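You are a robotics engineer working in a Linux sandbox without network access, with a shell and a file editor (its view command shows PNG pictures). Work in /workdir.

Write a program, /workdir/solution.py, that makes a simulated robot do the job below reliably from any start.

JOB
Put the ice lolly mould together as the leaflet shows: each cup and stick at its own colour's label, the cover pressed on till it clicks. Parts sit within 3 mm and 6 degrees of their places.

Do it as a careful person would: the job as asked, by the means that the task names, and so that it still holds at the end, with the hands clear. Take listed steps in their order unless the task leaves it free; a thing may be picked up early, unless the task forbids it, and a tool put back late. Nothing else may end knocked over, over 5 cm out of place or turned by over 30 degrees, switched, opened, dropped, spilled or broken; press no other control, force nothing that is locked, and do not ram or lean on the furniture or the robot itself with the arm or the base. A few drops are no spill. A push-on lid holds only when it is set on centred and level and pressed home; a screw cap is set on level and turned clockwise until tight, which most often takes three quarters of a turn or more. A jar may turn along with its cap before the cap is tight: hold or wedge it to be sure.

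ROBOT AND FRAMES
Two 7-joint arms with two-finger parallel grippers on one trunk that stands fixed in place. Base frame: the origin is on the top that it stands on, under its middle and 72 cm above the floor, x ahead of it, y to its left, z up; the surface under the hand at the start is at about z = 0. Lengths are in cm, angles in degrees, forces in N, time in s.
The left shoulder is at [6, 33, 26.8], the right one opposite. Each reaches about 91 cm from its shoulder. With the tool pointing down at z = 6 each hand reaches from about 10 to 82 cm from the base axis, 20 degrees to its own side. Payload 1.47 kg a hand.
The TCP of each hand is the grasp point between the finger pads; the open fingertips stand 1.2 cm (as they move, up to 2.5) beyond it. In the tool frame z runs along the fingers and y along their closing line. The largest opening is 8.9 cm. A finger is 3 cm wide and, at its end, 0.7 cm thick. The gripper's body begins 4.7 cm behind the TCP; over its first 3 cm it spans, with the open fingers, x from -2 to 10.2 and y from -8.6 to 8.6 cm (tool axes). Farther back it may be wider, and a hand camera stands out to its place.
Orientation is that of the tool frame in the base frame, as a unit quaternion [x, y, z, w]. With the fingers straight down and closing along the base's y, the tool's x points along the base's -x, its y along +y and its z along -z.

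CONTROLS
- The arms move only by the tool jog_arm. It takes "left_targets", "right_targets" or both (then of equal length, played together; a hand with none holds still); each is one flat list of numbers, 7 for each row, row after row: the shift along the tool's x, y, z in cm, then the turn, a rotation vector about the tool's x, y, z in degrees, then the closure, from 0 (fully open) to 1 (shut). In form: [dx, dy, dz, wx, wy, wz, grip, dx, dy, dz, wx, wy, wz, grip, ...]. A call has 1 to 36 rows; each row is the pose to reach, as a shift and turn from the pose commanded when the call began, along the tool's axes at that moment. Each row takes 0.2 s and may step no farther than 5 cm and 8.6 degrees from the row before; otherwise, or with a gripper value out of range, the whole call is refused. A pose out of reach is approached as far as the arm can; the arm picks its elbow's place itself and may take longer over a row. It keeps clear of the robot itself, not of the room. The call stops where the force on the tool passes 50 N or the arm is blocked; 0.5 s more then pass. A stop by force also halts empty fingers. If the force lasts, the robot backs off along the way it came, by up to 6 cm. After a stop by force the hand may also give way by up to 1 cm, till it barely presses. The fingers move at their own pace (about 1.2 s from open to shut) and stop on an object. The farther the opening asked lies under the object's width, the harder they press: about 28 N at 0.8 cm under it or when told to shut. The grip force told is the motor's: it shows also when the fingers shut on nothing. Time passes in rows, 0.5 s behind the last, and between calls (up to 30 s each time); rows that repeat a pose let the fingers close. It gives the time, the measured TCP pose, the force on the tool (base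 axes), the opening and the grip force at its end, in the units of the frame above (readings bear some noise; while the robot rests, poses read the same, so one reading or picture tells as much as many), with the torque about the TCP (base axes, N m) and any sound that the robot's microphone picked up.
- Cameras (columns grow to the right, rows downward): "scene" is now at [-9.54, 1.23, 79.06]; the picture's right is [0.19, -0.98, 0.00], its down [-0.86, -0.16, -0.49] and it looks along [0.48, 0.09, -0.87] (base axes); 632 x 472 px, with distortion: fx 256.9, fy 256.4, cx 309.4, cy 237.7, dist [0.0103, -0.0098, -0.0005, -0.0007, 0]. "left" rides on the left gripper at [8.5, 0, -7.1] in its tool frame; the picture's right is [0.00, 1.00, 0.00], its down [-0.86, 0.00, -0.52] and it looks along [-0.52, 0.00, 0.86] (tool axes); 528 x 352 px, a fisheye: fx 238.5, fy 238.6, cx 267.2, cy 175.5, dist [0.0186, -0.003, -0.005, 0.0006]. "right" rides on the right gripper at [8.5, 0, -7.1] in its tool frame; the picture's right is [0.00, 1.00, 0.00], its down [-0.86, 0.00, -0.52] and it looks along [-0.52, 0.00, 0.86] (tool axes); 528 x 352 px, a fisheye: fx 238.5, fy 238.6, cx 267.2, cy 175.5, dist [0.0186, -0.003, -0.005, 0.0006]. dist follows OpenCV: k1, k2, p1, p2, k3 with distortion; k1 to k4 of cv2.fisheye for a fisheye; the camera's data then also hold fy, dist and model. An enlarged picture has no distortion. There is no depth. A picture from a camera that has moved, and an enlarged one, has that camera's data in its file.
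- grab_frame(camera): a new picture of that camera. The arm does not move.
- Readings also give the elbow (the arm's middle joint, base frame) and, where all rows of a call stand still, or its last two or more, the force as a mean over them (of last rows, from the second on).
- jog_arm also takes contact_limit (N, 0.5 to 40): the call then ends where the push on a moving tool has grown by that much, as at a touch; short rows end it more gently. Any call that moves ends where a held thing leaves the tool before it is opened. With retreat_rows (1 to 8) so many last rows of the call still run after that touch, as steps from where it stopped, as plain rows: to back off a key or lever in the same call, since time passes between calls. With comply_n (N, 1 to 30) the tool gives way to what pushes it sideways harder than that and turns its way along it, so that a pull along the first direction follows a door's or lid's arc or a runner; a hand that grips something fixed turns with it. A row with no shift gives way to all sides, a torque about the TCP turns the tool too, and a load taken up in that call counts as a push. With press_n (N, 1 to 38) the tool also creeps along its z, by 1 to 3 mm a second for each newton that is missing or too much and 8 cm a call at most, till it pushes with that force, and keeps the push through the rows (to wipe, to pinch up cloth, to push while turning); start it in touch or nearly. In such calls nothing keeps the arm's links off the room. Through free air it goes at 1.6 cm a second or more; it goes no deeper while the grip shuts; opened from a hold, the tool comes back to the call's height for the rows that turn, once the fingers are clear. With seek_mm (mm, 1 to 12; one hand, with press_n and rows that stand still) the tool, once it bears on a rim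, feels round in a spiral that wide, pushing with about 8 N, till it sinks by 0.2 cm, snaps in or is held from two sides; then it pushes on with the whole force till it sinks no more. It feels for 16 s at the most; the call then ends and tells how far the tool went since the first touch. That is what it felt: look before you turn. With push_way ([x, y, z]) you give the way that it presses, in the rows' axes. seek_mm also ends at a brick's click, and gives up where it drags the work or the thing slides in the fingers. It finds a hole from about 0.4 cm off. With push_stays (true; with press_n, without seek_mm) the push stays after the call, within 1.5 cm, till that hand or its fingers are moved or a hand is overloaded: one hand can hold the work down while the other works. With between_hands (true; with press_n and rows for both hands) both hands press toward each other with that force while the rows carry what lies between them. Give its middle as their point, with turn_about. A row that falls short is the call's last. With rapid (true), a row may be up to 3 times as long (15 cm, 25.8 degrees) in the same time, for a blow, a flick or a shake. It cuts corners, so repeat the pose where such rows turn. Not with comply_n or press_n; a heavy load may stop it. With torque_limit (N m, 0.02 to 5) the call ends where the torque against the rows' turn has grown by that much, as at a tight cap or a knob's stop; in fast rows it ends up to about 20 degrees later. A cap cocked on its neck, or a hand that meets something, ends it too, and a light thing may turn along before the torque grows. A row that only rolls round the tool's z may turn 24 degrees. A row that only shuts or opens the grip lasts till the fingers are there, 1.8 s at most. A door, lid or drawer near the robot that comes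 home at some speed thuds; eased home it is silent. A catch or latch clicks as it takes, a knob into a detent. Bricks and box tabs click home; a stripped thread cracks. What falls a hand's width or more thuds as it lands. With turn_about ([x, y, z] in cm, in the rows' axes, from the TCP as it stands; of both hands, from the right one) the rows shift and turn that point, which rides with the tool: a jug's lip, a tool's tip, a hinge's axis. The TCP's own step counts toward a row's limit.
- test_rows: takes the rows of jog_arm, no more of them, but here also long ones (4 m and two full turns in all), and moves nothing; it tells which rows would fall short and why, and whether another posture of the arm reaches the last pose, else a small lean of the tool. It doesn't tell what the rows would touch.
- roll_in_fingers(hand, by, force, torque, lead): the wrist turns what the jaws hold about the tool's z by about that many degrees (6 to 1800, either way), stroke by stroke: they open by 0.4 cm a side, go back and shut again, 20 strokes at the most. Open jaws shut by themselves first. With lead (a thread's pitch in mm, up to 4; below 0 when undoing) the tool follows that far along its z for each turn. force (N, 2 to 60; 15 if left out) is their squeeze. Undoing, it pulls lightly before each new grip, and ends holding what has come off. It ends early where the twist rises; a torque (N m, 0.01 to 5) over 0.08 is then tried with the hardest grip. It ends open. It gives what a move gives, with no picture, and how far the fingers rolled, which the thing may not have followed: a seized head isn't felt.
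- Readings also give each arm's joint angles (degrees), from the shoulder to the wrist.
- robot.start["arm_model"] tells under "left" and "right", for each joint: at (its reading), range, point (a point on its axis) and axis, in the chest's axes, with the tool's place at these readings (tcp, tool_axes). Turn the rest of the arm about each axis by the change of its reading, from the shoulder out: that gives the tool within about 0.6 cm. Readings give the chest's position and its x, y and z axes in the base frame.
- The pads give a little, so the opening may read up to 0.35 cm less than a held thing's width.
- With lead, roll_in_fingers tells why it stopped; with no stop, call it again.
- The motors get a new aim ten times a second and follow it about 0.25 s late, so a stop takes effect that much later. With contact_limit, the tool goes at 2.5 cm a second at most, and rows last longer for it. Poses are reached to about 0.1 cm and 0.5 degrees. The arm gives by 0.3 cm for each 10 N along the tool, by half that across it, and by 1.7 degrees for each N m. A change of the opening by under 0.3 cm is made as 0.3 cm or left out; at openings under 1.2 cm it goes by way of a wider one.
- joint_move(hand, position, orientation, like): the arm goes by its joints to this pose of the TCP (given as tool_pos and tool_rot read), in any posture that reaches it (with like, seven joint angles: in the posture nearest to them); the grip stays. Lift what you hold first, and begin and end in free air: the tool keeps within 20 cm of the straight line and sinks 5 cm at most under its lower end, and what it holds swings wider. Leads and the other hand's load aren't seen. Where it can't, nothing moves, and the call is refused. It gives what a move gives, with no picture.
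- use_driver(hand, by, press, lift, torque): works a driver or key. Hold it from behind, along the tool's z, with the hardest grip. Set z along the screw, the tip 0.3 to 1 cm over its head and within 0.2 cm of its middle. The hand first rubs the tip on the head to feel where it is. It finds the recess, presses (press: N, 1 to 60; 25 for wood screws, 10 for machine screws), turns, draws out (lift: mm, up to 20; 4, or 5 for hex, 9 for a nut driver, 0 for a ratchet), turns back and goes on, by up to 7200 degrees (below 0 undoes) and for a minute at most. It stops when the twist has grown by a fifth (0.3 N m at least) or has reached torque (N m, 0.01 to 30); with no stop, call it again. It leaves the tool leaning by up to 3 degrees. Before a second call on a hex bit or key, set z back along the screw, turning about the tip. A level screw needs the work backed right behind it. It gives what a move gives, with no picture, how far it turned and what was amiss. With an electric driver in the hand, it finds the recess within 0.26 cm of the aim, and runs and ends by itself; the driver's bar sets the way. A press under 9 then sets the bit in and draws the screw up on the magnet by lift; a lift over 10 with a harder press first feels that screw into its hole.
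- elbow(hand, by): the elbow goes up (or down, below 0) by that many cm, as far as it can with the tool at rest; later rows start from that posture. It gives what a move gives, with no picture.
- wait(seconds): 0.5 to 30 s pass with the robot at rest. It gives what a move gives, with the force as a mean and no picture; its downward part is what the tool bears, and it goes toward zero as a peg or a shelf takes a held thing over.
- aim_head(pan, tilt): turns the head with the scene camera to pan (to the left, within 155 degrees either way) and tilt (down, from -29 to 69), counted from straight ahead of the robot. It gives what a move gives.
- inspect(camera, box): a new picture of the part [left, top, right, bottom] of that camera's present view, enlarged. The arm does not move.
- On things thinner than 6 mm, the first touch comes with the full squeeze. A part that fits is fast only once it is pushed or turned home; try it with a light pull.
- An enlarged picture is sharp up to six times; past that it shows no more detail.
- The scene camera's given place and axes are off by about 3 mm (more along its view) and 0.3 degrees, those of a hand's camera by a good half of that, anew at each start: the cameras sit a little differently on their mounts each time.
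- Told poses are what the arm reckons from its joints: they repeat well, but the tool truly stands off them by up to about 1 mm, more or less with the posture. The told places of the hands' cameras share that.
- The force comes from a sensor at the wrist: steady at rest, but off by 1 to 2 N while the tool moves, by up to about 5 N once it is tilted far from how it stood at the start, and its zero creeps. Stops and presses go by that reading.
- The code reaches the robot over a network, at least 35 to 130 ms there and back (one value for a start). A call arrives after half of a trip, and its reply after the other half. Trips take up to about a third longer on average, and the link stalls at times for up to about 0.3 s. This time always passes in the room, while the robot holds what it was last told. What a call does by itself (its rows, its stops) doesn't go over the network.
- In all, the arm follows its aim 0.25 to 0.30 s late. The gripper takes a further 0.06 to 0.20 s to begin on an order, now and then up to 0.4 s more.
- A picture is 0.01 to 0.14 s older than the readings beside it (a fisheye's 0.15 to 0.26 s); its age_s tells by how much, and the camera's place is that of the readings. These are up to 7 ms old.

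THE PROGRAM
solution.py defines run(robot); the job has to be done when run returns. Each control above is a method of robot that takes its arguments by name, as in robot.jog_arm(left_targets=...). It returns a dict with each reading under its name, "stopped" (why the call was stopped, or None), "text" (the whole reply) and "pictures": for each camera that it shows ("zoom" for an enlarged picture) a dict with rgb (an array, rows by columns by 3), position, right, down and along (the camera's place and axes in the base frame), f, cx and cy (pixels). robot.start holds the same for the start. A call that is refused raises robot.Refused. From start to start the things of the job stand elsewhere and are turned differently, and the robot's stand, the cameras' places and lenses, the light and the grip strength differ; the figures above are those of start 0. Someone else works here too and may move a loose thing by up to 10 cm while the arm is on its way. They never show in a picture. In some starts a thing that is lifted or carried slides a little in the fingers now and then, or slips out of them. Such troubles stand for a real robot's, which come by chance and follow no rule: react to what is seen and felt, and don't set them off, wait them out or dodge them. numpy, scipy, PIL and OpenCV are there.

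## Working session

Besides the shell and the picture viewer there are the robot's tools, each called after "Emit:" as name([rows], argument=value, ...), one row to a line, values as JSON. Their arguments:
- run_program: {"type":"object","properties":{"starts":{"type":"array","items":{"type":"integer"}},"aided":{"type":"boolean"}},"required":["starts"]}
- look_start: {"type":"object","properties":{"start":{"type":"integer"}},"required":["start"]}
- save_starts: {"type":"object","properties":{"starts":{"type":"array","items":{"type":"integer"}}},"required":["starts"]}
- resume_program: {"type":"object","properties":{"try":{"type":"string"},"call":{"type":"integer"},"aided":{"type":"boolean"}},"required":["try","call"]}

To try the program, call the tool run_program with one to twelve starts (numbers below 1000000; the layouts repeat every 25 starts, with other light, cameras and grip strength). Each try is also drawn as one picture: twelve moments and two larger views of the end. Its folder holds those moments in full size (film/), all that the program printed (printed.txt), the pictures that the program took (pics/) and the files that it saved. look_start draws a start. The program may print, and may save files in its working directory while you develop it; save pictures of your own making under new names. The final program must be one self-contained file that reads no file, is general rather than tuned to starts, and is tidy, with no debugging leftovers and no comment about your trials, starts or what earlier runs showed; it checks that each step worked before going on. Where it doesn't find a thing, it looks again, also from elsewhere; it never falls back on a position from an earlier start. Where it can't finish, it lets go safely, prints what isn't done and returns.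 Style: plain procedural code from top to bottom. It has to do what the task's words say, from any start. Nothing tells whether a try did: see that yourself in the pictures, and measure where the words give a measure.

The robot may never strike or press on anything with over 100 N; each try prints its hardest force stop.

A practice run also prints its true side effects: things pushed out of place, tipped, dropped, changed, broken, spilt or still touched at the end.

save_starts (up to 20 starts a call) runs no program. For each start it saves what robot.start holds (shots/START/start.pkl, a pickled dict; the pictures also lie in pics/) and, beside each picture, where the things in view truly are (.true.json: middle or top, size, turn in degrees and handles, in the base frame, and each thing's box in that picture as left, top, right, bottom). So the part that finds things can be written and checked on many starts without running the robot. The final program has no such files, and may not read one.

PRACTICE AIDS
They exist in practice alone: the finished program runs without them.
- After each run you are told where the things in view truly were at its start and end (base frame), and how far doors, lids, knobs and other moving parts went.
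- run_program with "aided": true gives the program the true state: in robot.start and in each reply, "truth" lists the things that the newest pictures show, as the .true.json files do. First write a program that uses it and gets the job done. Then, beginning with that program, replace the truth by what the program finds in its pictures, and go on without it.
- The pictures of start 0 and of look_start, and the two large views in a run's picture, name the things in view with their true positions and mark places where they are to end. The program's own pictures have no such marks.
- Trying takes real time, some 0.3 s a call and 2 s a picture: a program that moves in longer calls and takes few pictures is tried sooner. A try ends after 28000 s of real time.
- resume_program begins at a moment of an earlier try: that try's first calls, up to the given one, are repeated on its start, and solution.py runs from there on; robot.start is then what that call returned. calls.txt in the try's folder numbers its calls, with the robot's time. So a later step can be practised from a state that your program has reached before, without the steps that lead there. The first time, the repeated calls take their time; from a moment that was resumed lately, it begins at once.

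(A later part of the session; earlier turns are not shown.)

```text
                     ~~~~~~~~~~~~^^^^^^^^^^^^^^^^^^^^^^^^^^^^^^^^^^^^^^^^^^
  File "solution.py", line 304, in edge_offsets
    fades = [np.roll(values, gap, 1) - np.roll(values, -gap, 1) for values in (match, profile @ CASTS[colour])]
                                                                                                ~~~~~^^^^^^^^
KeyError: 'wood'

[6] mounted 0 pictures 1 real 10 sim 8.6

start 6: the program ran to its end; ended at 9 s after 6 calls; force stops 0; side effects: none; picture: runs/014_start6/film.png
truly, at the start (base frame, cm): ice lolly rack middle [28.4, -8.1, 4.7], turned -137.0 degrees; orange lolly cup middle [42.8, 30.9, 3.8], turned -103.0 degrees; orange lolly stick middle [4.3, -13.7, 5.2], turned -139.0 degrees; green lolly cup middle [42.6, 7.3, 3.8], turned 42.0 degrees; green lolly stick middle [11.9, -7.2, 5.2], turned -139.0 degrees; purple lolly cup middle [36.3, 22.5, 3.8], turned -175.0 degrees; yellow lolly cup middle [47.2, 19.7, 3.8], turned 41.0 degrees; yellow lolly stick middle [8.1, -10.5, 5.2], turned -139.0 degrees; lolly mould cover middle [14.8, 20.6, 1.0], turned 38.0 degrees; leaflet middle [45.7, -15.1, 13.3], turned -136.0 degrees; wooden drying stand middle [6.2, -12.1, 2.9], turned -139.0 degrees
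truly, at the end (base frame, cm): ice lolly rack middle [28.4, -8.1, 4.7], turned -137.0 degrees; orange lolly cup middle [42.8, 30.9, 3.8], turned -103.0 degrees; orange lolly stick middle [4.3, -13.7, 5.2], turned -139.0 degrees; green lolly cup middle [42.6, 7.3, 3.8], turned 42.0 degrees; green lolly stick middle [11.9, -7.2, 5.2], turned -139.0 degrees; purple lolly cup middle [36.3, 22.5, 3.8], turned -175.0 degrees; purple lolly stick middle [0.5, -17.0, 5.2], turned -139.0 degrees; yellow lolly cup middle [47.2, 19.7, 3.8], turned 41.0 degrees; yellow lolly stick middle [8.1, -10.5, 5.2], turned -139.0 degrees; lolly mould cover middle [14.8, 20.6, 1.0], turned 38.0 degrees
[6] Traceback (most recent call last):
  File "solution.py", line 1475, in run
    try: _run(robot)
         ~~~~^^^^^^^
  File "solution.py", line 1388, in run
    persist(get_bearings)
    ~~~~~~~^^^^^^^^^^^^^^
  File "solution.py", line 1362, in persist
    return step(*arguments)
  File "solution.py", line 1374, in get_bearings
    survey('rack')
    ~~~~~~^^^^^^^^
  File "solution.py", line 1468, in g
    _say(f'--- {fn}', *[x for x in a if isinstance(x, str)]); return f(*a)
                                                                     ~^^^^
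  File "solution.py", line 985, in survey
    examine(take_picture('scene', carry(rig['table'], [-40, y, 3]), 32))
    ~~~~~~~^^^^^^^^^^^^^^^^^^^^^^^^^^^^^^^^^^^^^^^^^^^^^^^^^^^^^^^^^^^^^
  File "solution.py", line 978, in examine
    pose, share = locate(picture, name)
                  ~~~~~~^^^^^^^^^^^^^^^
  File "solution.py", line 1449, in locate
    t0 = time.time(); _S['in'] = 1; pose, share = _locate(picture, name); _S['in'] = 0
                                                  ~~~~~~~^^^^^^^^^^^^^^^
  File "solution.py", line 934, in locate
    fits = [refit(picture, name, pose, 1.0) for pose in starts if is_plausible(picture, name, pose)]
            ~~~~~^^^^^^^^^^^^^^^^^^^^^^^^^^
  File "solution.py", line 1454, in refit
    new, share = _refit(picture, name, pose, reach)
                 ~~~~~~^^^^^^^^^^^^^^^^^^^^^^^^^^^^
  File "solution.py", line 901, in refit
    return fit_resting(picture, shape_of(name, pose), pose, colour_of(name), screens(name, pose), reach)
  File "solution.py", line 350, in fit_resting
    return fit(picture, shape, pose, shift(*pose[:3, 3]), [3, 3, height, 0.15, 0.15, 20], colour, others, reach)
  File "solution.py", line 1459, in fit
    new, share = _fit(picture, shape, pose, frame, spread, colour, others, reach)
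                 ~~~~^^^^^^^^^^^^^^^^^^^^^^^^^^^^^^^^^^^^^^^^^^^^^^^^^^^^^^^^^^^^
  File "solution.py", line 333, in fit
    offsets, clear = edge_offsets(picture, pixels, normals, window, colour)
                     ~~~~~~~~~~~~^^^^^^^^^^^^^^^^^^^^^^^^^^^^^^^^^^^^^^^^^^
  File "solution.py", line 304, in edge_offsets
    fades = [np.roll(values, gap, 1) - np.roll(values, -gap, 1) for values in (match, profile @ CASTS[colour])]
                                                                                                ~~~~~^^^^^^^^
KeyError: 'wood'

[6] mounted 0 pictures 1 real 10 sim 8.5

start 7: the program ran to its end; ended at 8 s after 6 calls; force stops 0; side effects: none; picture: runs/014_start7/film.png
truly, at the start (base frame, cm): ice lolly rack middle [36.5, 16.3, 4.7], turned 89.0 degrees; orange lolly cup middle [42.1, 43.1, 3.8], turned -72.0 degrees; orange lolly stick middle [39.5, -13.0, 5.2], turned -59.0 degrees; green lolly cup middle [46.4, 27.7, 3.8], turned 163.0 degrees; green lolly stick middle [34.4, -4.4, 5.2], turned -59.0 degrees; purple lolly cup middle [32.9, 34.7, 3.8], turned -25.0 degrees; purple lolly stick middle [33.0, -29.8, 1.6], turned 68.0 degrees; yellow lolly cup middle [42.5, 51.5, 3.8], turned 133.0 degrees; yellow lolly stick middle [36.9, -8.7, 5.2], turned -59.0 degrees; lolly mould cover middle [17.8, 16.9, 1.0], turned 80.0 degrees; wooden drying stand middle [38.2, -10.9, 2.9], turned -59.0 degrees; leaflet middle [61.9, 18.6, 13.3], turned -90.0 degrees
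truly, at the end (base frame, cm): ice lolly rack middle [36.5, 16.3, 4.7], turned 89.0 degrees; orange lolly cup middle [42.1, 43.1, 3.8], turned -72.0 degrees; orange lolly stick middle [39.5, -13.0, 5.2], turned -59.0 degrees; green lolly cup middle [46.4, 27.7, 3.8], turned 163.0 degrees; green lolly stick middle [34.4, -4.4, 5.2], turned -59.0 degrees; purple lolly cup middle [32.9, 34.7, 3.8], turned -25.0 degrees; purple lolly stick middle [33.0, -29.8, 1.6], turned 68.0 degrees; yellow lolly cup middle [42.5, 51.5, 3.8], turned 133.0 degrees; yellow lolly stick middle [36.9, -8.7, 5.2], turned -59.0 degrees; lolly mould cover middle [17.8, 16.9, 1.0], turned 80.0 degrees
[6] Traceback (most recent call last):
  File "solution.py", line 1475, in run
    try: _run(robot)
         ~~~~^^^^^^^
  File "solution.py", line 1388, in run
    persist(get_bearings)
    ~~~~~~~^^^^^^^^^^^^^^
  File "solution.py", line 1362, in persist
    return step(*arguments)
  File "solution.py", line 1374, in get_bearings
    survey('rack')
    ~~~~~~^^^^^^^^
  File "solution.py", line 1468, in g
    _say(f'--- {fn}', *[x for x in a if isinstance(x, str)]); return f(*a)
                                                                     ~^^^^
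  File "solution.py", line 985, in survey
    examine(take_picture('scene', carry(rig['table'], [-40, y, 3]), 32))
    ~~~~~~~^^^^^^^^^^^^^^^^^^^^^^^^^^^^^^^^^^^^^^^^^^^^^^^^^^^^^^^^^^^^^
  File "solution.py", line 978, in examine
    pose, share = locate(picture, name)
                  ~~~~~~^^^^^^^^^^^^^^^
  File "solution.py", line 1449, in locate
    t0 = time.time(); _S['in'] = 1; pose, share = _locate(picture, name); _S['in'] = 0
                                                  ~~~~~~~^^^^^^^^^^^^^^^
  File "solution.py", line 934, in locate
    fits = [refit(picture, name, pose, 1.0) for pose in starts if is_plausible(picture, name, pose)]
            ~~~~~^^^^^^^^^^^^^^^^^^^^^^^^^^
  File "solution.py", line 1454, in refit
    new, share = _refit(picture, name, pose, reach)
                 ~~~~~~^^^^^^^^^^^^^^^^^^^^^^^^^^^^
  File "solution.py", line 901, in refit
    return fit_resting(picture, shape_of(name, pose), pose, colour_of(name), screens(name, pose), reach)
  File "solution.py", line 350, in fit_resting
    return fit(picture, shape, pose, shift(*pose[:3, 3]), [3, 3, height, 0.15, 0.15, 20], colour, others, reach)
  File "solution.py", line 1459, in fit
    new, share = _fit(picture, shape, pose, frame, spread, colour, others, reach)
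                 ~~~~^^^^^^^^^^^^^^^^^^^^^^^^^^^^^^^^^^^^^^^^^^^^^^^^^^^^^^^^^^^^
  File "solution.py", line 333, in fit
    offsets, clear = edge_offsets(picture, pixels, normals, window, colour)
                     ~~~~~~~~~~~~^^^^^^^^^^^^^^^^^^^^^^^^^^^^^^^^^^^^^^^^^^
  File "solution.py", line 304, in edge_offsets
    fades = [np.roll(values, gap, 1) - np.roll(values, -gap, 1) for values in (match, profile @ CASTS[colour])]
                                                                                                ~~~~~^^^^^^^^
KeyError: 'wood'

[6] mounted 0 pictures 1 real 10 sim 8.1

start 8: the program ran to its end; ended at 9 s after 7 calls; force stops 0; side effects: none; picture: runs/014_start8/film.png
truly, at the start (base frame, cm): ice lolly rack middle [39.5, 17.0, 4.7], turned -90.0 degrees; orange lolly cup middle [27.2, 44.8, 3.8], turned 24.0 degrees; orange lolly stick middle [43.8, -16.8, 5.2], turned -84.0 degrees; green lolly cup middle [49.0, 28.9, 3.8], turned 141.0 degrees; green lolly stick middle [38.4, 1.4, 1.6], turned 0.0 degrees; purple lolly cup middle [38.0, 37.6, 3.8], turned -105.0 degrees; purple lolly stick middle [44.3, -21.7, 5.2], turned -84.0 degrees; yellow lolly cup middle [35.9, 47.6, 3.8], turned 79.0 degrees; yellow lolly stick middle [43.3, -11.8, 5.2], turned -84.0 degrees; lolly mould cover middle [21.5, 24.2, 1.0], turned 85.0 degrees; wooden drying stand middle [43.5, -14.3, 2.9], turned -84.0 degrees; leaflet middle [64.3, 17.7, 13.3], turned -88.0 degrees
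truly, at the end (base frame, cm): ice lolly rack middle [39.5, 17.0, 4.7], turned -90.0 degrees; orange lolly cup middle [27.2, 44.8, 3.8], turned 24.0 degrees; orange lolly stick middle [43.8, -16.8, 5.2], turned -84.0 degrees; green lolly cup middle [49.0, 28.9, 3.8], turned 141.0 degrees; green lolly stick middle [38.4, 1.4, 1.6], turned 0.0 degrees; purple lolly cup middle [38.0, 37.6, 3.8], turned -105.0 degrees; purple lolly stick middle [44.3, -21.7, 5.2], turned -84.0 degrees; yellow lolly cup middle [35.9, 47.6, 3.8], turned 79.0 degrees; yellow lolly stick middle [43.3, -11.8, 5.2], turned -84.0 degrees; lolly mould cover middle [21.5, 24.2, 1.0], turned 85.0 degrees
[7] Traceback (most recent call last):
  File "solution.py", line 1475, in run
    try: _run(robot)
         ~~~~^^^^^^^
  File "solution.py", line 1388, in run
    persist(get_bearings)
    ~~~~~~~^^^^^^^^^^^^^^
  File "solution.py", line 1362, in persist
    return step(*arguments)
  File "solution.py", line 1374, in get_bearings
    survey('rack')
    ~~~~~~^^^^^^^^
  File "solution.py", line 1468, in g
    _say(f'--- {fn}', *[x for x in a if isinstance(x, str)]); return f(*a)
                                                                     ~^^^^
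  File "solution.py", line 985, in survey
    examine(take_picture('scene', carry(rig['table'], [-40, y, 3]), 32))
    ~~~~~~~^^^^^^^^^^^^^^^^^^^^^^^^^^^^^^^^^^^^^^^^^^^^^^^^^^^^^^^^^^^^^
  File "solution.py", line 978, in examine
    pose, share = locate(picture, name)
                  ~~~~~~^^^^^^^^^^^^^^^
  File "solution.py", line 1449, in locate
    t0 = time.time(); _S['in'] = 1; pose, share = _locate(picture, name); _S['in'] = 0
                                                  ~~~~~~~^^^^^^^^^^^^^^^
  File "solution.py", line 934, in locate
    fits = [refit(picture, name, pose, 1.0) for pose in starts if is_plausible(picture, name, pose)]
            ~~~~~^^^^^^^^^^^^^^^^^^^^^^^^^^
  File "solution.py", line 1454, in refit
    new, share = _refit(picture, name, pose, reach)
                 ~~~~~~^^^^^^^^^^^^^^^^^^^^^^^^^^^^
  File "solution.py", line 901, in refit
    return fit_resting(picture, shape_of(name, pose), pose, colour_of(name), screens(name, pose), reach)
  File "solution.py", line 350, in fit_resting
    return fit(picture, shape, pose, shift(*pose[:3, 3]), [3, 3, height, 0.15, 0.15, 20], colour, others, reach)
  File "solution.py", line 1459, in fit
    new, share = _fit(picture, shape, pose, frame, spread, colour, others, reach)
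                 ~~~~^^^^^^^^^^^^^^^^^^^^^^^^^^^^^^^^^^^^^^^^^^^^^^^^^^^^^^^^^^^^
  File "solution.py", line 333, in fit
    offsets, clear = edge_offsets(picture, pixels, normals, window, colour)
                     ~~~~~~~~~~~~^^^^^^^^^^^^^^^^^^^^^^^^^^^^^^^^^^^^^^^^^^
  File "solution.py", line 304, in edge_offsets
    fades = [np.roll(values, gap, 1) - np.roll(values, -gap, 1) for values in (match, profile @ CASTS[colour])]
                                                                                                ~~~~~^^^^^^^^
KeyError: 'wood'

[7] mounted 0 pictures 1 real 10 sim 8.9

start 9: the program ran to its end; ended at 9 s after 6 calls; force stops 0; side effects: none; picture: runs/014_start9/film.png
truly, at the start (base frame, cm): ice lolly rack middle [41.3, -3.4, 4.7], turned -88.0 degrees; orange lolly cup middle [23.7, 35.1, 3.8], turned 21.0 degrees; orange lolly stick middle [43.0, -35.8, 5.2], turned -76.0 degrees; green lolly cup middle [41.8, 16.9, 3.8], turned 77.0 degrees; green lolly stick middle [40.7, -26.1, 5.2], turned -76.0 degrees; purple lolly cup middle [27.3, 22.0, 3.8], turned -64.0 degrees; purple lolly stick middle [24.9, -36.3, 1.6], turned -111.0 degrees; yellow lolly cup middle [42.7, 30.3, 3.8], turned 169.0 degrees; yellow lolly stick middle [41.8, -31.0, 5.2], turned -76.0 degrees; lolly mould cover middle [21.8, 1.2, 1.0], turned -139.0 degrees; wooden drying stand middle [42.4, -33.4, 2.9], turned -76.0 degrees; leaflet middle [62.5, -10.8, 13.3], turned -83.0 degrees
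truly, at the end (base frame, cm): ice lolly rack middle [41.3, -3.4, 4.7], turned -88.0 degrees; orange lolly cup middle [23.7, 35.1, 3.8], turned 21.0 degrees; orange lolly stick middle [43.0, -35.8, 5.2], turned -76.0 degrees; green lolly cup middle [41.8, 16.9, 3.8], turned 77.0 degrees; green lolly stick middle [40.7, -26.1, 5.2], turned -76.0 degrees; purple lolly cup middle [27.3, 22.0, 3.8], turned -64.0 degrees; purple lolly stick middle [24.9, -36.3, 1.6], turned -111.0 degrees; yellow lolly cup middle [42.7, 30.3, 3.8], turned 169.0 degrees; yellow lolly stick middle [41.8, -31.0, 5.2], turned -76.0 degrees; lolly mould cover middle [21.8, 1.2, 1.0], turned -139.0 degrees
[6] Traceback (most recent call last):
  File "solution.py", line 1475, in run
    try: _run(robot)
         ~~~~^^^^^^^
  File "solution.py", line 1388, in run
    persist(get_bearings)
    ~~~~~~~^^^^^^^^^^^^^^
  File "solution.py", line 1362, in persist
    return step(*arguments)
  File "solution.py", line 1374, in get_bearings
    survey('rack')
    ~~~~~~^^^^^^^^
  File "solution.py", line 1468, in g
    _say(f'--- {fn}', *[x for x in a if isinstance(x, str)]); return f(*a)
                                                                     ~^^^^
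  File "solution.py", line 985, in survey
    examine(take_picture('scene', carry(rig['table'], [-40, y, 3]), 32))
    ~~~~~~~^^^^^^^^^^^^^^^^^^^^^^^^^^^^^^^^^^^^^^^^^^^^^^^^^^^^^^^^^^^^^
  File "solution.py", line 978, in examine
    pose, share = locate(picture, name)
                  ~~~~~~^^^^^^^^^^^^^^^
  File "solution.py", line 1449, in locate
    t0 = time.time(); _S['in'] = 1; pose, share = _locate(picture, name); _S['in'] = 0
                                                  ~~~~~~~^^^^^^^^^^^^^^^
  File "solution.py", line 934, in locate
    fits = [refit(picture, name, pose, 1.0) for pose in starts if is_plausible(picture, name, pose)]
            ~~~~~^^^^^^^^^^^^^^^^^^^^^^^^^^
  File "solution.py", line 1454, in refit
    new, share = _refit(picture, name, pose, reach)
                 ~~~~~~^^^^^^^^^^^^^^^^^^^^^^^^^^^^
  File "solution.py", line 901, in refit
    return fit_resting(picture, shape_of(name, pose), pose, colour_of(name), screens(name, pose), reach)
  File "solution.py", line 350, in fit_resting
    return fit(picture, shape, pose, shift(*pose[:3, 3]), [3, 3, height, 0.15, 0.15, 20], colour, others, reach)
  File "solution.py", line 1459, in fit
    new, share = _fit(picture, shape, pose, frame, spread, colour, others, reach)
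                 ~~~~^^^^^^^^^^^^^^^^^^^^^^^^^^^^^^^^^^^^^^^^^^^^^^^^^^^^^^^^^^^^
  File "solution.py", line 333, in fit
    offsets, clear = edge_offsets(picture, pixels, normals, window, colour)
                     ~~~~~~~~~~~~^^^^^^^^^^^^^^^^^^^^^^^^^^^^^^^^^^^^^^^^^^
  File "solution.py", line 304, in edge_offsets
    fades = [np.roll(values, gap, 1) - np.roll(values, -gap, 1) for values in (match, profile @ CASTS[colour])]
                                                                                                ~~~~~^^^^^^^^
KeyError: 'wood'

[6] mounted 0 pictures 1 real 11 sim 9.2

start 10: the program ran to its end; ended at 10 s after 7 calls; force stops 0; side effects: none; picture: runs/014_start10/film.png
truly, at the start (base frame, cm): ice lolly rack middle [42.2, 20.6, 4.7], turned -92.0 degrees; orange lolly cup middle [31.3, 49.3, 3.8], turned 110.0 degrees; orange lolly stick middle [44.1, -16.9, 5.2], turned -64.0 degrees; green lolly cup middle [44.0, 39.2, 3.8], turned 48.0 degrees; green lolly stick middle [39.8, -7.9, 5.2], turned -64.0 degrees; purple lolly cup middle [29.1, 30.5, 3.8], turned -83.0 degrees; purple lolly stick middle [46.3, -21.4, 5.2], turned -64.0 degrees; yellow lolly cup middle [44.8, 55.0, 3.8], turned 126.0 degrees; yellow lolly stick middle [41.9, -12.4, 5.2], turned -64.0 degrees; lolly mould cover middle [19.3, 17.5, 1.0], turned 146.0 degrees; wooden drying stand middle [43.0, -14.7, 2.9], turned -64.0 degrees; leaflet middle [61.6, 24.5, 13.3], turned -84.0 degrees
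truly, at the end (base frame, cm): ice lolly rack middle [42.2, 20.6, 4.7], turned -92.0 degrees; orange lolly cup middle [31.3, 49.3, 3.8], turned 110.0 degrees; orange lolly stick middle [44.1, -16.9, 5.2], turned -64.0 degrees; green lolly cup middle [44.0, 39.2, 3.8], turned 48.0 degrees; green lolly stick middle [39.8, -7.9, 5.2], turned -64.0 degrees; purple lolly cup middle [29.1, 30.5, 3.8], turned -83.0 degrees; purple lolly stick middle [46.3, -21.4, 5.2], turned -64.0 degrees; yellow lolly cup middle [44.8, 55.0, 3.8], turned 126.0 degrees; yellow lolly stick middle [41.9, -12.4, 5.2], turned -64.0 degrees; lolly mould cover middle [19.3, 17.5, 1.0], turned 146.0 degrees
[7] Traceback (most recent call last):
  File "solution.py", line 1475, in run
    try: _run(robot)
         ~~~~^^^^^^^
  File "solution.py", line 1388, in run
    persist(get_bearings)
    ~~~~~~~^^^^^^^^^^^^^^
  File "solution.py", line 1362, in persist
    return step(*arguments)
  File "solution.py", line 1374, in get_bearings
    survey('rack')
    ~~~~~~^^^^^^^^
  File "solution.py", line 1468, in g
    _say(f'--- {fn}', *[x for x in a if isinstance(x, str)]); return f(*a)
                                                                     ~^^^^
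  File "solution.py", line 985, in survey
    examine(take_picture('scene', carry(rig['table'], [-40, y, 3]), 32))
    ~~~~~~~^^^^^^^^^^^^^^^^^^^^^^^^^^^^^^^^^^^^^^^^^^^^^^^^^^^^^^^^^^^^^
  File "solution.py", line 978, in examine
    pose, share = locate(picture, name)
                  ~~~~~~^^^^^^^^^^^^^^^
  File "solution.py", line 1449, in locate
    t0 = time.time(); _S['in'] = 1; pose, share = _locate(picture, name); _S['in'] = 0
                                                  ~~~~~~~^^^^^^^^^^^^^^^
  File "solution.py", line 934, in locate
    fits = [refit(picture, name, pose, 1.0) for pose in starts if is_plausible(picture, name, pose)]
            ~~~~~^^^^^^^^^^^^^^^^^^^^^^^^^^
  File "solution.py", line 1454, in refit
    new, share = _refit(picture, name, pose, reach)
                 ~~~~~~^^^^^^^^^^^^^^^^^^^^^^^^^^^^
  File "solution.py", line 901, in refit
    return fit_resting(picture, shape_of(name, pose), pose, colour_of(name), screens(name, pose), reach)
  File "solution.py", line 350, in fit_resting
    return fit(picture, shape, pose, shift(*pose[:3, 3]), [3, 3, height, 0.15, 0.15, 20], colour, others, reach)
  File "solution.py", line 1459, in fit
    new, share = _fit(picture, shape, pose, frame, spread, colour, others, reach)
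                 ~~~~^^^^^^^^^^^^^^^^^^^^^^^^^^^^^^^^^^^^^^^^^^^^^^^^^^^^^^^^^^^^
  File "solution.py", line 333, in fit
    offsets, clear = edge_offsets(picture, pixels, normals, window, colour)
                     ~~~~~~~~~~~~^^^^^^^^^^^^^^^^^^^^^^^^^^^^^^^^^^^^^^^^^^
  File "solution.py", line 304, in edge_offsets
    fades = [np.roll(values, gap, 1) - np.roll(values, -gap, 1) for values in (match, profile @ CASTS[colour])]
                                                                                                ~~~~~^^^^^^^^
KeyError: 'wood'

[7] mounted 0 pictures 1 real 12 sim 9.9

start 11: the program ran to its end; ended at 9 s after 7 calls; force stops 0; side effects: none; picture: runs/014_start11/film.png
truly, at the start (base frame, cm): ice lolly rack middle [42.1, 14.8, 4.7], turned 123.0 degrees; orange lolly cup middle [25.8, 33.5, 3.8], turned 148.0 degrees; orange lolly stick middle [42.0, -13.2, 5.2], turned -107.0 degrees; green lolly cup middle [47.2, 38.4, 3.8], turned -77.0 degrees; green lolly stick middle [45.0, -3.7, 5.2], turned -107.0 degrees; purple lolly cup middle [36.7, 36.1, 3.8], turned -174.0 degrees; purple lolly stick middle [53.9, -28.8, 1.6], turned 50.0 degrees; yellow lolly cup middle [32.0, 61.1, 3.8], turned -71.0 degrees; yellow lolly stick middle [43.5, -8.4, 5.2], turned -107.0 degrees; lolly mould cover middle [23.8, 9.9, 1.0], turned -98.0 degrees; wooden drying stand middle [42.7, -10.8, 2.9], turned -107.0 degrees; leaflet middle [63.9, 17.0, 13.3], turned -90.0 degrees
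truly, at the end (base frame, cm): ice lolly rack middle [42.1, 14.8, 4.7], turned 123.0 degrees; orange lolly cup middle [25.8, 33.5, 3.8], turned 148.0 degrees; orange lolly stick middle [42.0, -13.2, 5.2], turned -107.0 degrees; green lolly cup middle [47.2, 38.4, 3.8], turned -77.0 degrees; green lolly stick middle [45.0, -3.7, 5.2], turned -107.0 degrees; purple lolly cup middle [36.7, 36.1, 3.8], turned -174.0 degrees; purple lolly stick middle [53.9, -28.8, 1.6], turned 50.0 degrees; yellow lolly cup middle [32.0, 61.1, 3.8], turned -71.0 degrees; yellow lolly stick middle [43.5, -8.4, 5.2], turned -107.0 degrees; lolly mould cover middle [23.8, 9.9, 1.0], turned -98.0 degrees
[7] Traceback (most recent call last):
  File "solution.py", line 1475, in run
    try: _run(robot)
         ~~~~^^^^^^^
  File "solution.py", line 1388, in run
    persist(get_bearings)
    ~~~~~~~^^^^^^^^^^^^^^
  File "solution.py", line 1362, in persist
    return step(*arguments)
  File "solution.py", line 1374, in get_bearings
    survey('rack')
    ~~~~~~^^^^^^^^
  File "solution.py", line 1468, in g
    _say(f'--- {fn}', *[x for x in a if isinstance(x, str)]); return f(*a)
                                                                     ~^^^^
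  File "solution.py", line 985, in survey
    examine(take_picture('scene', carry(rig['table'], [-40, y, 3]), 32))
    ~~~~~~~^^^^^^^^^^^^^^^^^^^^^^^^^^^^^^^^^^^^^^^^^^^^^^^^^^^^^^^^^^^^^
  File "solution.py", line 978, in examine
    pose, share = locate(picture, name)
                  ~~~~~~^^^^^^^^^^^^^^^
  File "solution.py", line 1449, in locate
    t0 = time.time(); _S['in'] = 1; pose, share = _locate(picture, name); _S['in'] = 0
                                                  ~~~~~~~^^^^^^^^^^^^^^^
  File "solution.py", line 934, in locate
    fits = [refit(picture, name, pose, 1.0) for pose in starts if is_plausible(picture, name, pose)]
            ~~~~~^^^^^^^^^^^^^^^^^^^^^^^^^^
  File "solution.py", line 1454, in refit
    new, share = _refit(picture, name, pose, reach)
                 ~~~~~~^^^^^^^^^^^^^^^^^^^^^^^^^^^^
  File "solution.py", line 901, in refit
    return fit_resting(picture, shape_of(name, pose), pose, colour_of(name), screens(name, pose), reach)
  File "solution.py", line 350, in fit_resting
    return fit(picture, shape, pose, shift(*pose[:3, 3]), [3, 3, height, 0.15, 0.15, 20], colour, others, reach)
  File "solution.py", line 1459, in fit
    new, share = _fit(picture, shape, pose, frame, spread, colour, others, reach)
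                 ~~~~^^^^^^^^^^^^^^^^^^^^^^^^^^^^^^^^^^^^^^^^^^^^^^^^^^^^^^^^^^^^
  File "solution.py", line 333, in fit
    offsets, clear = edge_offsets(picture, pixels, normals, window, colour)
                     ~~~~~~~~~~~~^^^^^^^^^^^^^^^^^^^^^^^^^^^^^^^^^^^^^^^^^^
  File "solution.py", line 304, in edge_offsets
    fades = [np.roll(values, gap, 1) - np.roll(values, -gap, 1) for values in (match, profile @ CASTS[colour])]
                                                                                                ~~~~~^^^^^^^^
KeyError: 'wood'

[7] mounted 0 pictures 1 real 11 sim 9.4

start 12: the program ran to its end; ended at 9 s after 6 calls; force stops 0; side effects: none; picture: runs/014_start12/film.png
truly, at the start (base frame, cm): ice lolly rack middle [39.7, 3.2, 4.7], turned 91.0 degrees; orange lolly cup middle [23.1, 27.7, 3.8], turned -177.0 degrees; orange lolly stick middle [38.6, -24.3, 5.2], turned -111.0 degrees; green lolly cup middle [47.0, 19.9, 3.8], turned -112.0 degrees; green lolly stick middle [42.3, -14.9, 5.2], turned -111.0 degrees; purple lolly cup middle [35.1, 29.0, 3.8], turned 79.0 degrees; purple lolly stick middle [36.8, -28.9, 5.2], turned -111.0 degrees; yellow lolly cup middle [39.1, 39.3, 3.8], turned -93.0 degrees; yellow lolly stick middle [40.4, -19.6, 5.2], turned -111.0 degrees; lolly mould cover middle [18.5, 5.5, 1.0], turned -63.0 degrees; leaflet middle [63.9, 7.0, 13.3], turned -90.0 degrees; wooden drying stand middle [39.5, -21.9, 2.9], turned -111.0 degrees
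truly, at the end (base frame, cm): ice lolly rack middle [39.7, 3.2, 4.7], turned 91.0 degrees; orange lolly cup middle [23.1, 27.7, 3.8], turned -177.0 degrees; orange lolly stick middle [38.6, -24.3, 5.2], turned -111.0 degrees; green lolly cup middle [47.0, 19.9, 3.8], turned -112.0 degrees; green lolly stick middle [42.3, -14.9, 5.2], turned -111.0 degrees; purple lolly cup middle [35.1, 29.0, 3.8], turned 79.0 degrees; purple lolly stick middle [36.8, -28.9, 5.2], turned -111.0 degrees; yellow lolly cup middle [39.1, 39.3, 3.8], turned -93.0 degrees; yellow lolly stick middle [40.4, -19.6, 5.2], turned -111.0 degrees; lolly mould cover middle [18.5, 5.5, 1.0], turned -63.0 degrees
[6] Traceback (most recent call last):
  File "solution.py", line 1475, in run
    try: _run(robot)
         ~~~~^^^^^^^
  File "solution.py", line 1388, in run
    persist(get_bearings)
    ~~~~~~~^^^^^^^^^^^^^^
  File "solution.py", line 1362, in persist
    return step(*arguments)
  File "solution.py", line 1374, in get_bearings
    survey('rack')
    ~~~~~~^^^^^^^^
  File "solution.py", line 1468, in g
    _say(f'--- {fn}', *[x for x in a if isinstance(x, str)]); return f(*a)
                                                                     ~^^^^
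  File "solution.py", line 985, in survey
    examine(take_picture('scene', carry(rig['table'], [-40, y, 3]), 32))
    ~~~~~~~^^^^^^^^^^^^^^^^^^^^^^^^^^^^^^^^^^^^^^^^^^^^^^^^^^^^^^^^^^^^^
  File "solution.py", line 978, in examine
    pose, share = locate(picture, name)
                  ~~~~~~^^^^^^^^^^^^^^^
  File "solution.py", line 1449, in locate
    t0 = time.time(); _S['in'] = 1; pose, share = _locate(picture, name); _S['in'] = 0
                                                  ~~~~~~~^^^^^^^^^^^^^^^
  File "solution.py", line 934, in locate
    fits = [refit(picture, name, pose, 1.0) for pose in starts if is_plausible(picture, name, pose)]
            ~~~~~^^^^^^^^^^^^^^^^^^^^^^^^^^
  File "solution.py", line 1454, in refit
    new, share = _refit(picture, name, pose, reach)
                 ~~~~~~^^^^^^^^^^^^^^^^^^^^^^^^^^^^
  File "solution.py", line 901, in refit
    return fit_resting(picture, shape_of(name, pose), pose, colour_of(name), screens(name, pose), reach)
  File "solution.py", line 350, in fit_resting
    return fit(picture, shape, pose, shift(*pose[:3, 3]), [3, 3, height, 0.15, 0.15, 20], colour, others, reach)
  File "solution.py", line 1459, in fit
    new, share = _fit(picture, shape, pose, frame, spread, colour, others, reach)
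                 ~~~~^^^^^^^^^^^^^^^^^^^^^^^^^^^^^^^^^^^^^^^^^^^^^^^^^^^^^^^^^^^^
  File "solution.py", line 333, in fit
    offsets, clear = edge_offsets(picture, pixels, normals, window, colour)
                     ~~~~~~~~~~~~^^^^^^^^^^^^^^^^^^^^^^^^^^^^^^^^^^^^^^^^^^
  File "solution.py", line 304, in edge_offsets
    fades = [np.roll(values, gap, 1) - np.roll(values, -gap, 1) for values in (match, profile @ CASTS[colour])]
                                                                                                ~~~~~^^^^^^^^
KeyError: 'wood'

[6] mounted 0 pictures 1 real 9 sim 8.8

start 13: the program ran to its end; ended at 8 s after 6 calls; force stops 0; side effects: none; picture: runs/014_start13/film.png
truly, at the start (base frame, cm): ice lolly rack middle [40.1, -3.5, 4.7], turned -99.0 degrees; orange lolly cup middle [44.2, 34.8, 3.8], turned 49.0 degrees; orange lolly stick middle [32.4, -32.8, 5.2], turned -127.0 degrees; green lolly cup middle [37.7, 17.9, 3.8], turned -8.0 degrees; green lolly stick middle [38.4, -24.8, 5.2], turned -127.0 degrees; purple lolly cup middle [23.3, 19.9, 3.8], turned 143.0 degrees; purple lolly stick middle [32.9, -46.9, 1.6], turned -89.0 degrees; yellow lolly cup middle [62.0, 28.8, 3.8], turned 164.0 degrees; yellow lolly stick middle [35.4, -28.8, 5.2], turned -127.0 degrees; lolly mould cover middle [27.3, 2.8, 1.0], turned -87.0 degrees; leaflet middle [58.8, 2.2, 13.3], turned -92.0 degrees; wooden drying stand middle [33.9, -30.8, 2.9], turned -127.0 degrees
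truly, at the end (base frame, cm): ice lolly rack middle [40.1, -3.5, 4.7], turned -99.0 degrees; orange lolly cup middle [44.2, 34.8, 3.8], turned 49.0 degrees; orange lolly stick middle [32.4, -32.8, 5.2], turned -127.0 degrees; green lolly cup middle [37.7, 17.9, 3.8], turned -8.0 degrees; green lolly stick middle [38.4, -24.8, 5.2], turned -127.0 degrees; purple lolly cup middle [23.3, 19.9, 3.8], turned 143.0 degrees; purple lolly stick middle [32.9, -46.9, 1.6], turned -89.0 degrees; yellow lolly cup middle [62.0, 28.8, 3.8], turned 164.0 degrees; yellow lolly stick middle [35.4, -28.8, 5.2], turned -127.0 degrees; lolly mould cover middle [27.3, 2.8, 1.0], turned -87.0 degrees
[6] Traceback (most recent call last):
  File "solution.py", line 1475, in run
    try: _run(robot)
         ~~~~^^^^^^^
  File "solution.py", line 1388, in run
    persist(get_bearings)
    ~~~~~~~^^^^^^^^^^^^^^
  File "solution.py", line 1362, in persist
    return step(*arguments)
  File "solution.py", line 1374, in get_bearings
    survey('rack')
    ~~~~~~^^^^^^^^
  File "solution.py", line 1468, in g
    _say(f'--- {fn}', *[x for x in a if isinstance(x, str)]); return f(*a)
                                                                     ~^^^^
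  File "solution.py", line 985, in survey
    examine(take_picture('scene', carry(rig['table'], [-40, y, 3]), 32))
    ~~~~~~~^^^^^^^^^^^^^^^^^^^^^^^^^^^^^^^^^^^^^^^^^^^^^^^^^^^^^^^^^^^^^
  File "solution.py", line 978, in examine
    pose, share = locate(picture, name)
                  ~~~~~~^^^^^^^^^^^^^^^
  File "solution.py", line 1449, in locate
    t0 = time.time(); _S['in'] = 1; pose, share = _locate(picture, name); _S['in'] = 0
                                                  ~~~~~~~^^^^^^^^^^^^^^^
  File "solution.py", line 934, in locate
    fits = [refit(picture, name, pose, 1.0) for pose in starts if is_plausible(picture, name, pose)]
            ~~~~~^^^^^^^^^^^^^^^^^^^^^^^^^^
  File "solution.py", line 1454, in refit
    new, share = _refit(picture, name, pose, reach)
                 ~~~~~~^^^^^^^^^^^^^^^^^^^^^^^^^^^^
  File "solution.py", line 901, in refit
    return fit_resting(picture, shape_of(name, pose), pose, colour_of(name), screens(name, pose), reach)
  File "solution.py", line 350, in fit_resting
    return fit(picture, shape, pose, shift(*pose[:3, 3]), [3, 3, height, 0.15, 0.15, 20], colour, others, reach)
  File "solution.py", line 1459, in fit
    new, share = _fit(picture, shape, pose, frame, spread, colour, others, reach)
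                 ~~~~^^^^^^^^^^^^^^^^^^^^^^^^^^^^^^^^^^^^^^^^^^^^^^^^^^^^^^^^^^^^
  File "solution.py", line 333, in fit
    offsets, clear = edge_offsets(picture, pixels, normals, window, colour)
                     ~~~~~~~~~~~~^^^^^^^^^^^^^^^^^^^^^^^^^^^^^^^^^^^^^^^^^^
  File "solution.py", line 304, in edge_offsets
    fades = [np.roll(values, gap, 1) - np.roll(values, -gap, 1) for values in (match, profile @ CASTS[colour])]
                                                                                                ~~~~~^^^^^^^^
KeyError: 'wood'

[6] mounted 0 pictures 1 real 10 sim 8.2

start 14: the program ran to its end; ended at 9 s after 6 calls; force stops 0; side effects: none; picture: runs/014_start14/film.png
truly, at the start (base frame, cm): ice lolly rack middle [42.1, -16.5, 4.7], turned -88.0 degrees; orange lolly cup middle [29.7, 8.5, 3.8], turned -98.0 degrees; orange lolly stick middle [37.5, -47.2, 5.2], turned -60.0 degrees; green lolly cup middle [61.5, 12.3, 3.8], turned -14.0 degrees; green lolly stick middle [32.6, -38.5, 5.2], turned -60.0 degrees; purple lolly cup middle [37.8, 9.9, 3.8], turned -65.0 degrees; purple lolly stick middle [40.0, -51.5, 5.2], turned -60.0 degrees; yellow lolly cup middle [54.2, 24.8, 3.8], turned 126.0 degrees; yellow lolly stick middle [35.1, -42.9, 5.2], turned -60.0 degrees; lolly mould cover middle [24.9, -9.4, 1.0], turned -92.0 degrees; wooden drying stand middle [36.3, -45.0, 2.9], turned -60.0 degrees; leaflet middle [60.6, -23.7, 13.3], turned -89.0 degrees
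truly, at the end (base frame, cm): ice lolly rack middle [42.1, -16.5, 4.7], turned -88.0 degrees; orange lolly cup middle [29.7, 8.5, 3.8], turned -98.0 degrees; orange lolly stick middle [37.5, -47.2, 5.2], turned -60.0 degrees; green lolly cup middle [61.5, 12.3, 3.8], turned -14.0 degrees; green lolly stick middle [32.6, -38.5, 5.2], turned -60.0 degrees; purple lolly cup middle [37.8, 9.9, 3.8], turned -65.0 degrees; purple lolly stick middle [40.0, -51.5, 5.2], turned -60.0 degrees; yellow lolly cup middle [54.2, 24.8, 3.8], turned 126.0 degrees; yellow lolly stick middle [35.1, -42.9, 5.2], turned -60.0 degrees; lolly mould cover middle [24.9, -9.4, 1.0], turned -92.0 degrees
[6] Traceback (most recent call last):
  File "solution.py", line 1475, in run
    try: _run(robot)
         ~~~~^^^^^^^
  File "solution.py", line 1388, in run
    persist(get_bearings)
    ~~~~~~~^^^^^^^^^^^^^^
  File "solution.py", line 1362, in persist
    return step(*arguments)
  File "solution.py", line 1374, in get_bearings
    survey('rack')
    ~~~~~~^^^^^^^^
  File "solution.py", line 1468, in g
    _say(f'--- {fn}', *[x for x in a if isinstance(x, str)]); return f(*a)
                                                                     ~^^^^
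  File "solution.py", line 985, in survey
    examine(take_picture('scene', carry(rig['table'], [-40, y, 3]), 32))
    ~~~~~~~^^^^^^^^^^^^^^^^^^^^^^^^^^^^^^^^^^^^^^^^^^^^^^^^^^^^^^^^^^^^^
  File "solution.py", line 978, in examine
    pose, share = locate(picture, name)
                  ~~~~~~^^^^^^^^^^^^^^^
  File "solution.py", line 1449, in locate
    t0 = time.time(); _S['in'] = 1; pose, share = _locate(picture, name); _S['in'] = 0
                                                  ~~~~~~~^^^^^^^^^^^^^^^
  File "solution.py", line 934, in locate
    fits = [refit(picture, name, pose, 1.0) for pose in starts if is_plausible(picture, name, pose)]
            ~~~~~^^^^^^^^^^^^^^^^^^^^^^^^^^
  File "solution.py", line 1454, in refit
    new, share = _refit(picture, name, pose, reach)
                 ~~~~~~^^^^^^^^^^^^^^^^^^^^^^^^^^^^
  File "solution.py", line 901, in refit
    return fit_resting(picture, shape_of(name, pose), pose, colour_of(name), screens(name, pose), reach)
  File "solution.py", line 350, in fit_resting
    return fit(picture, shape, pose, shift(*pose[:3, 3]), [3, 3, height, 0.15, 0.15, 20], colour, others, reach)
  File "solution.py", line 1459, in fit
    new, share = _fit(picture, shape, pose, frame, spread, colour, others, reach)
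                 ~~~~^^^^^^^^^^^^^^^^^^^^^^^^^^^^^^^^^^^^^^^^^^^^^^^^^^^^^^^^^^^^
  File "solution.py", line 333, in fit
    offsets, clear = edge_offsets(picture, pixels, normals, window, colour)
                     ~~~~~~~~~~~~^^^^^^^^^^^^^^^^^^^^^^^^^^^^^^^^^^^^^^^^^^
  File "solution.py", line 304, in edge_offsets
    fades = [np.roll(values, gap, 1) - np.roll(values, -gap, 1) for values in (match, profile @ CASTS[colour])]
                                                                                                ~~~~~^^^^^^^^
KeyError: 'wood'

[6] mounted 0 pictures 1 real 10 sim 9.1
```

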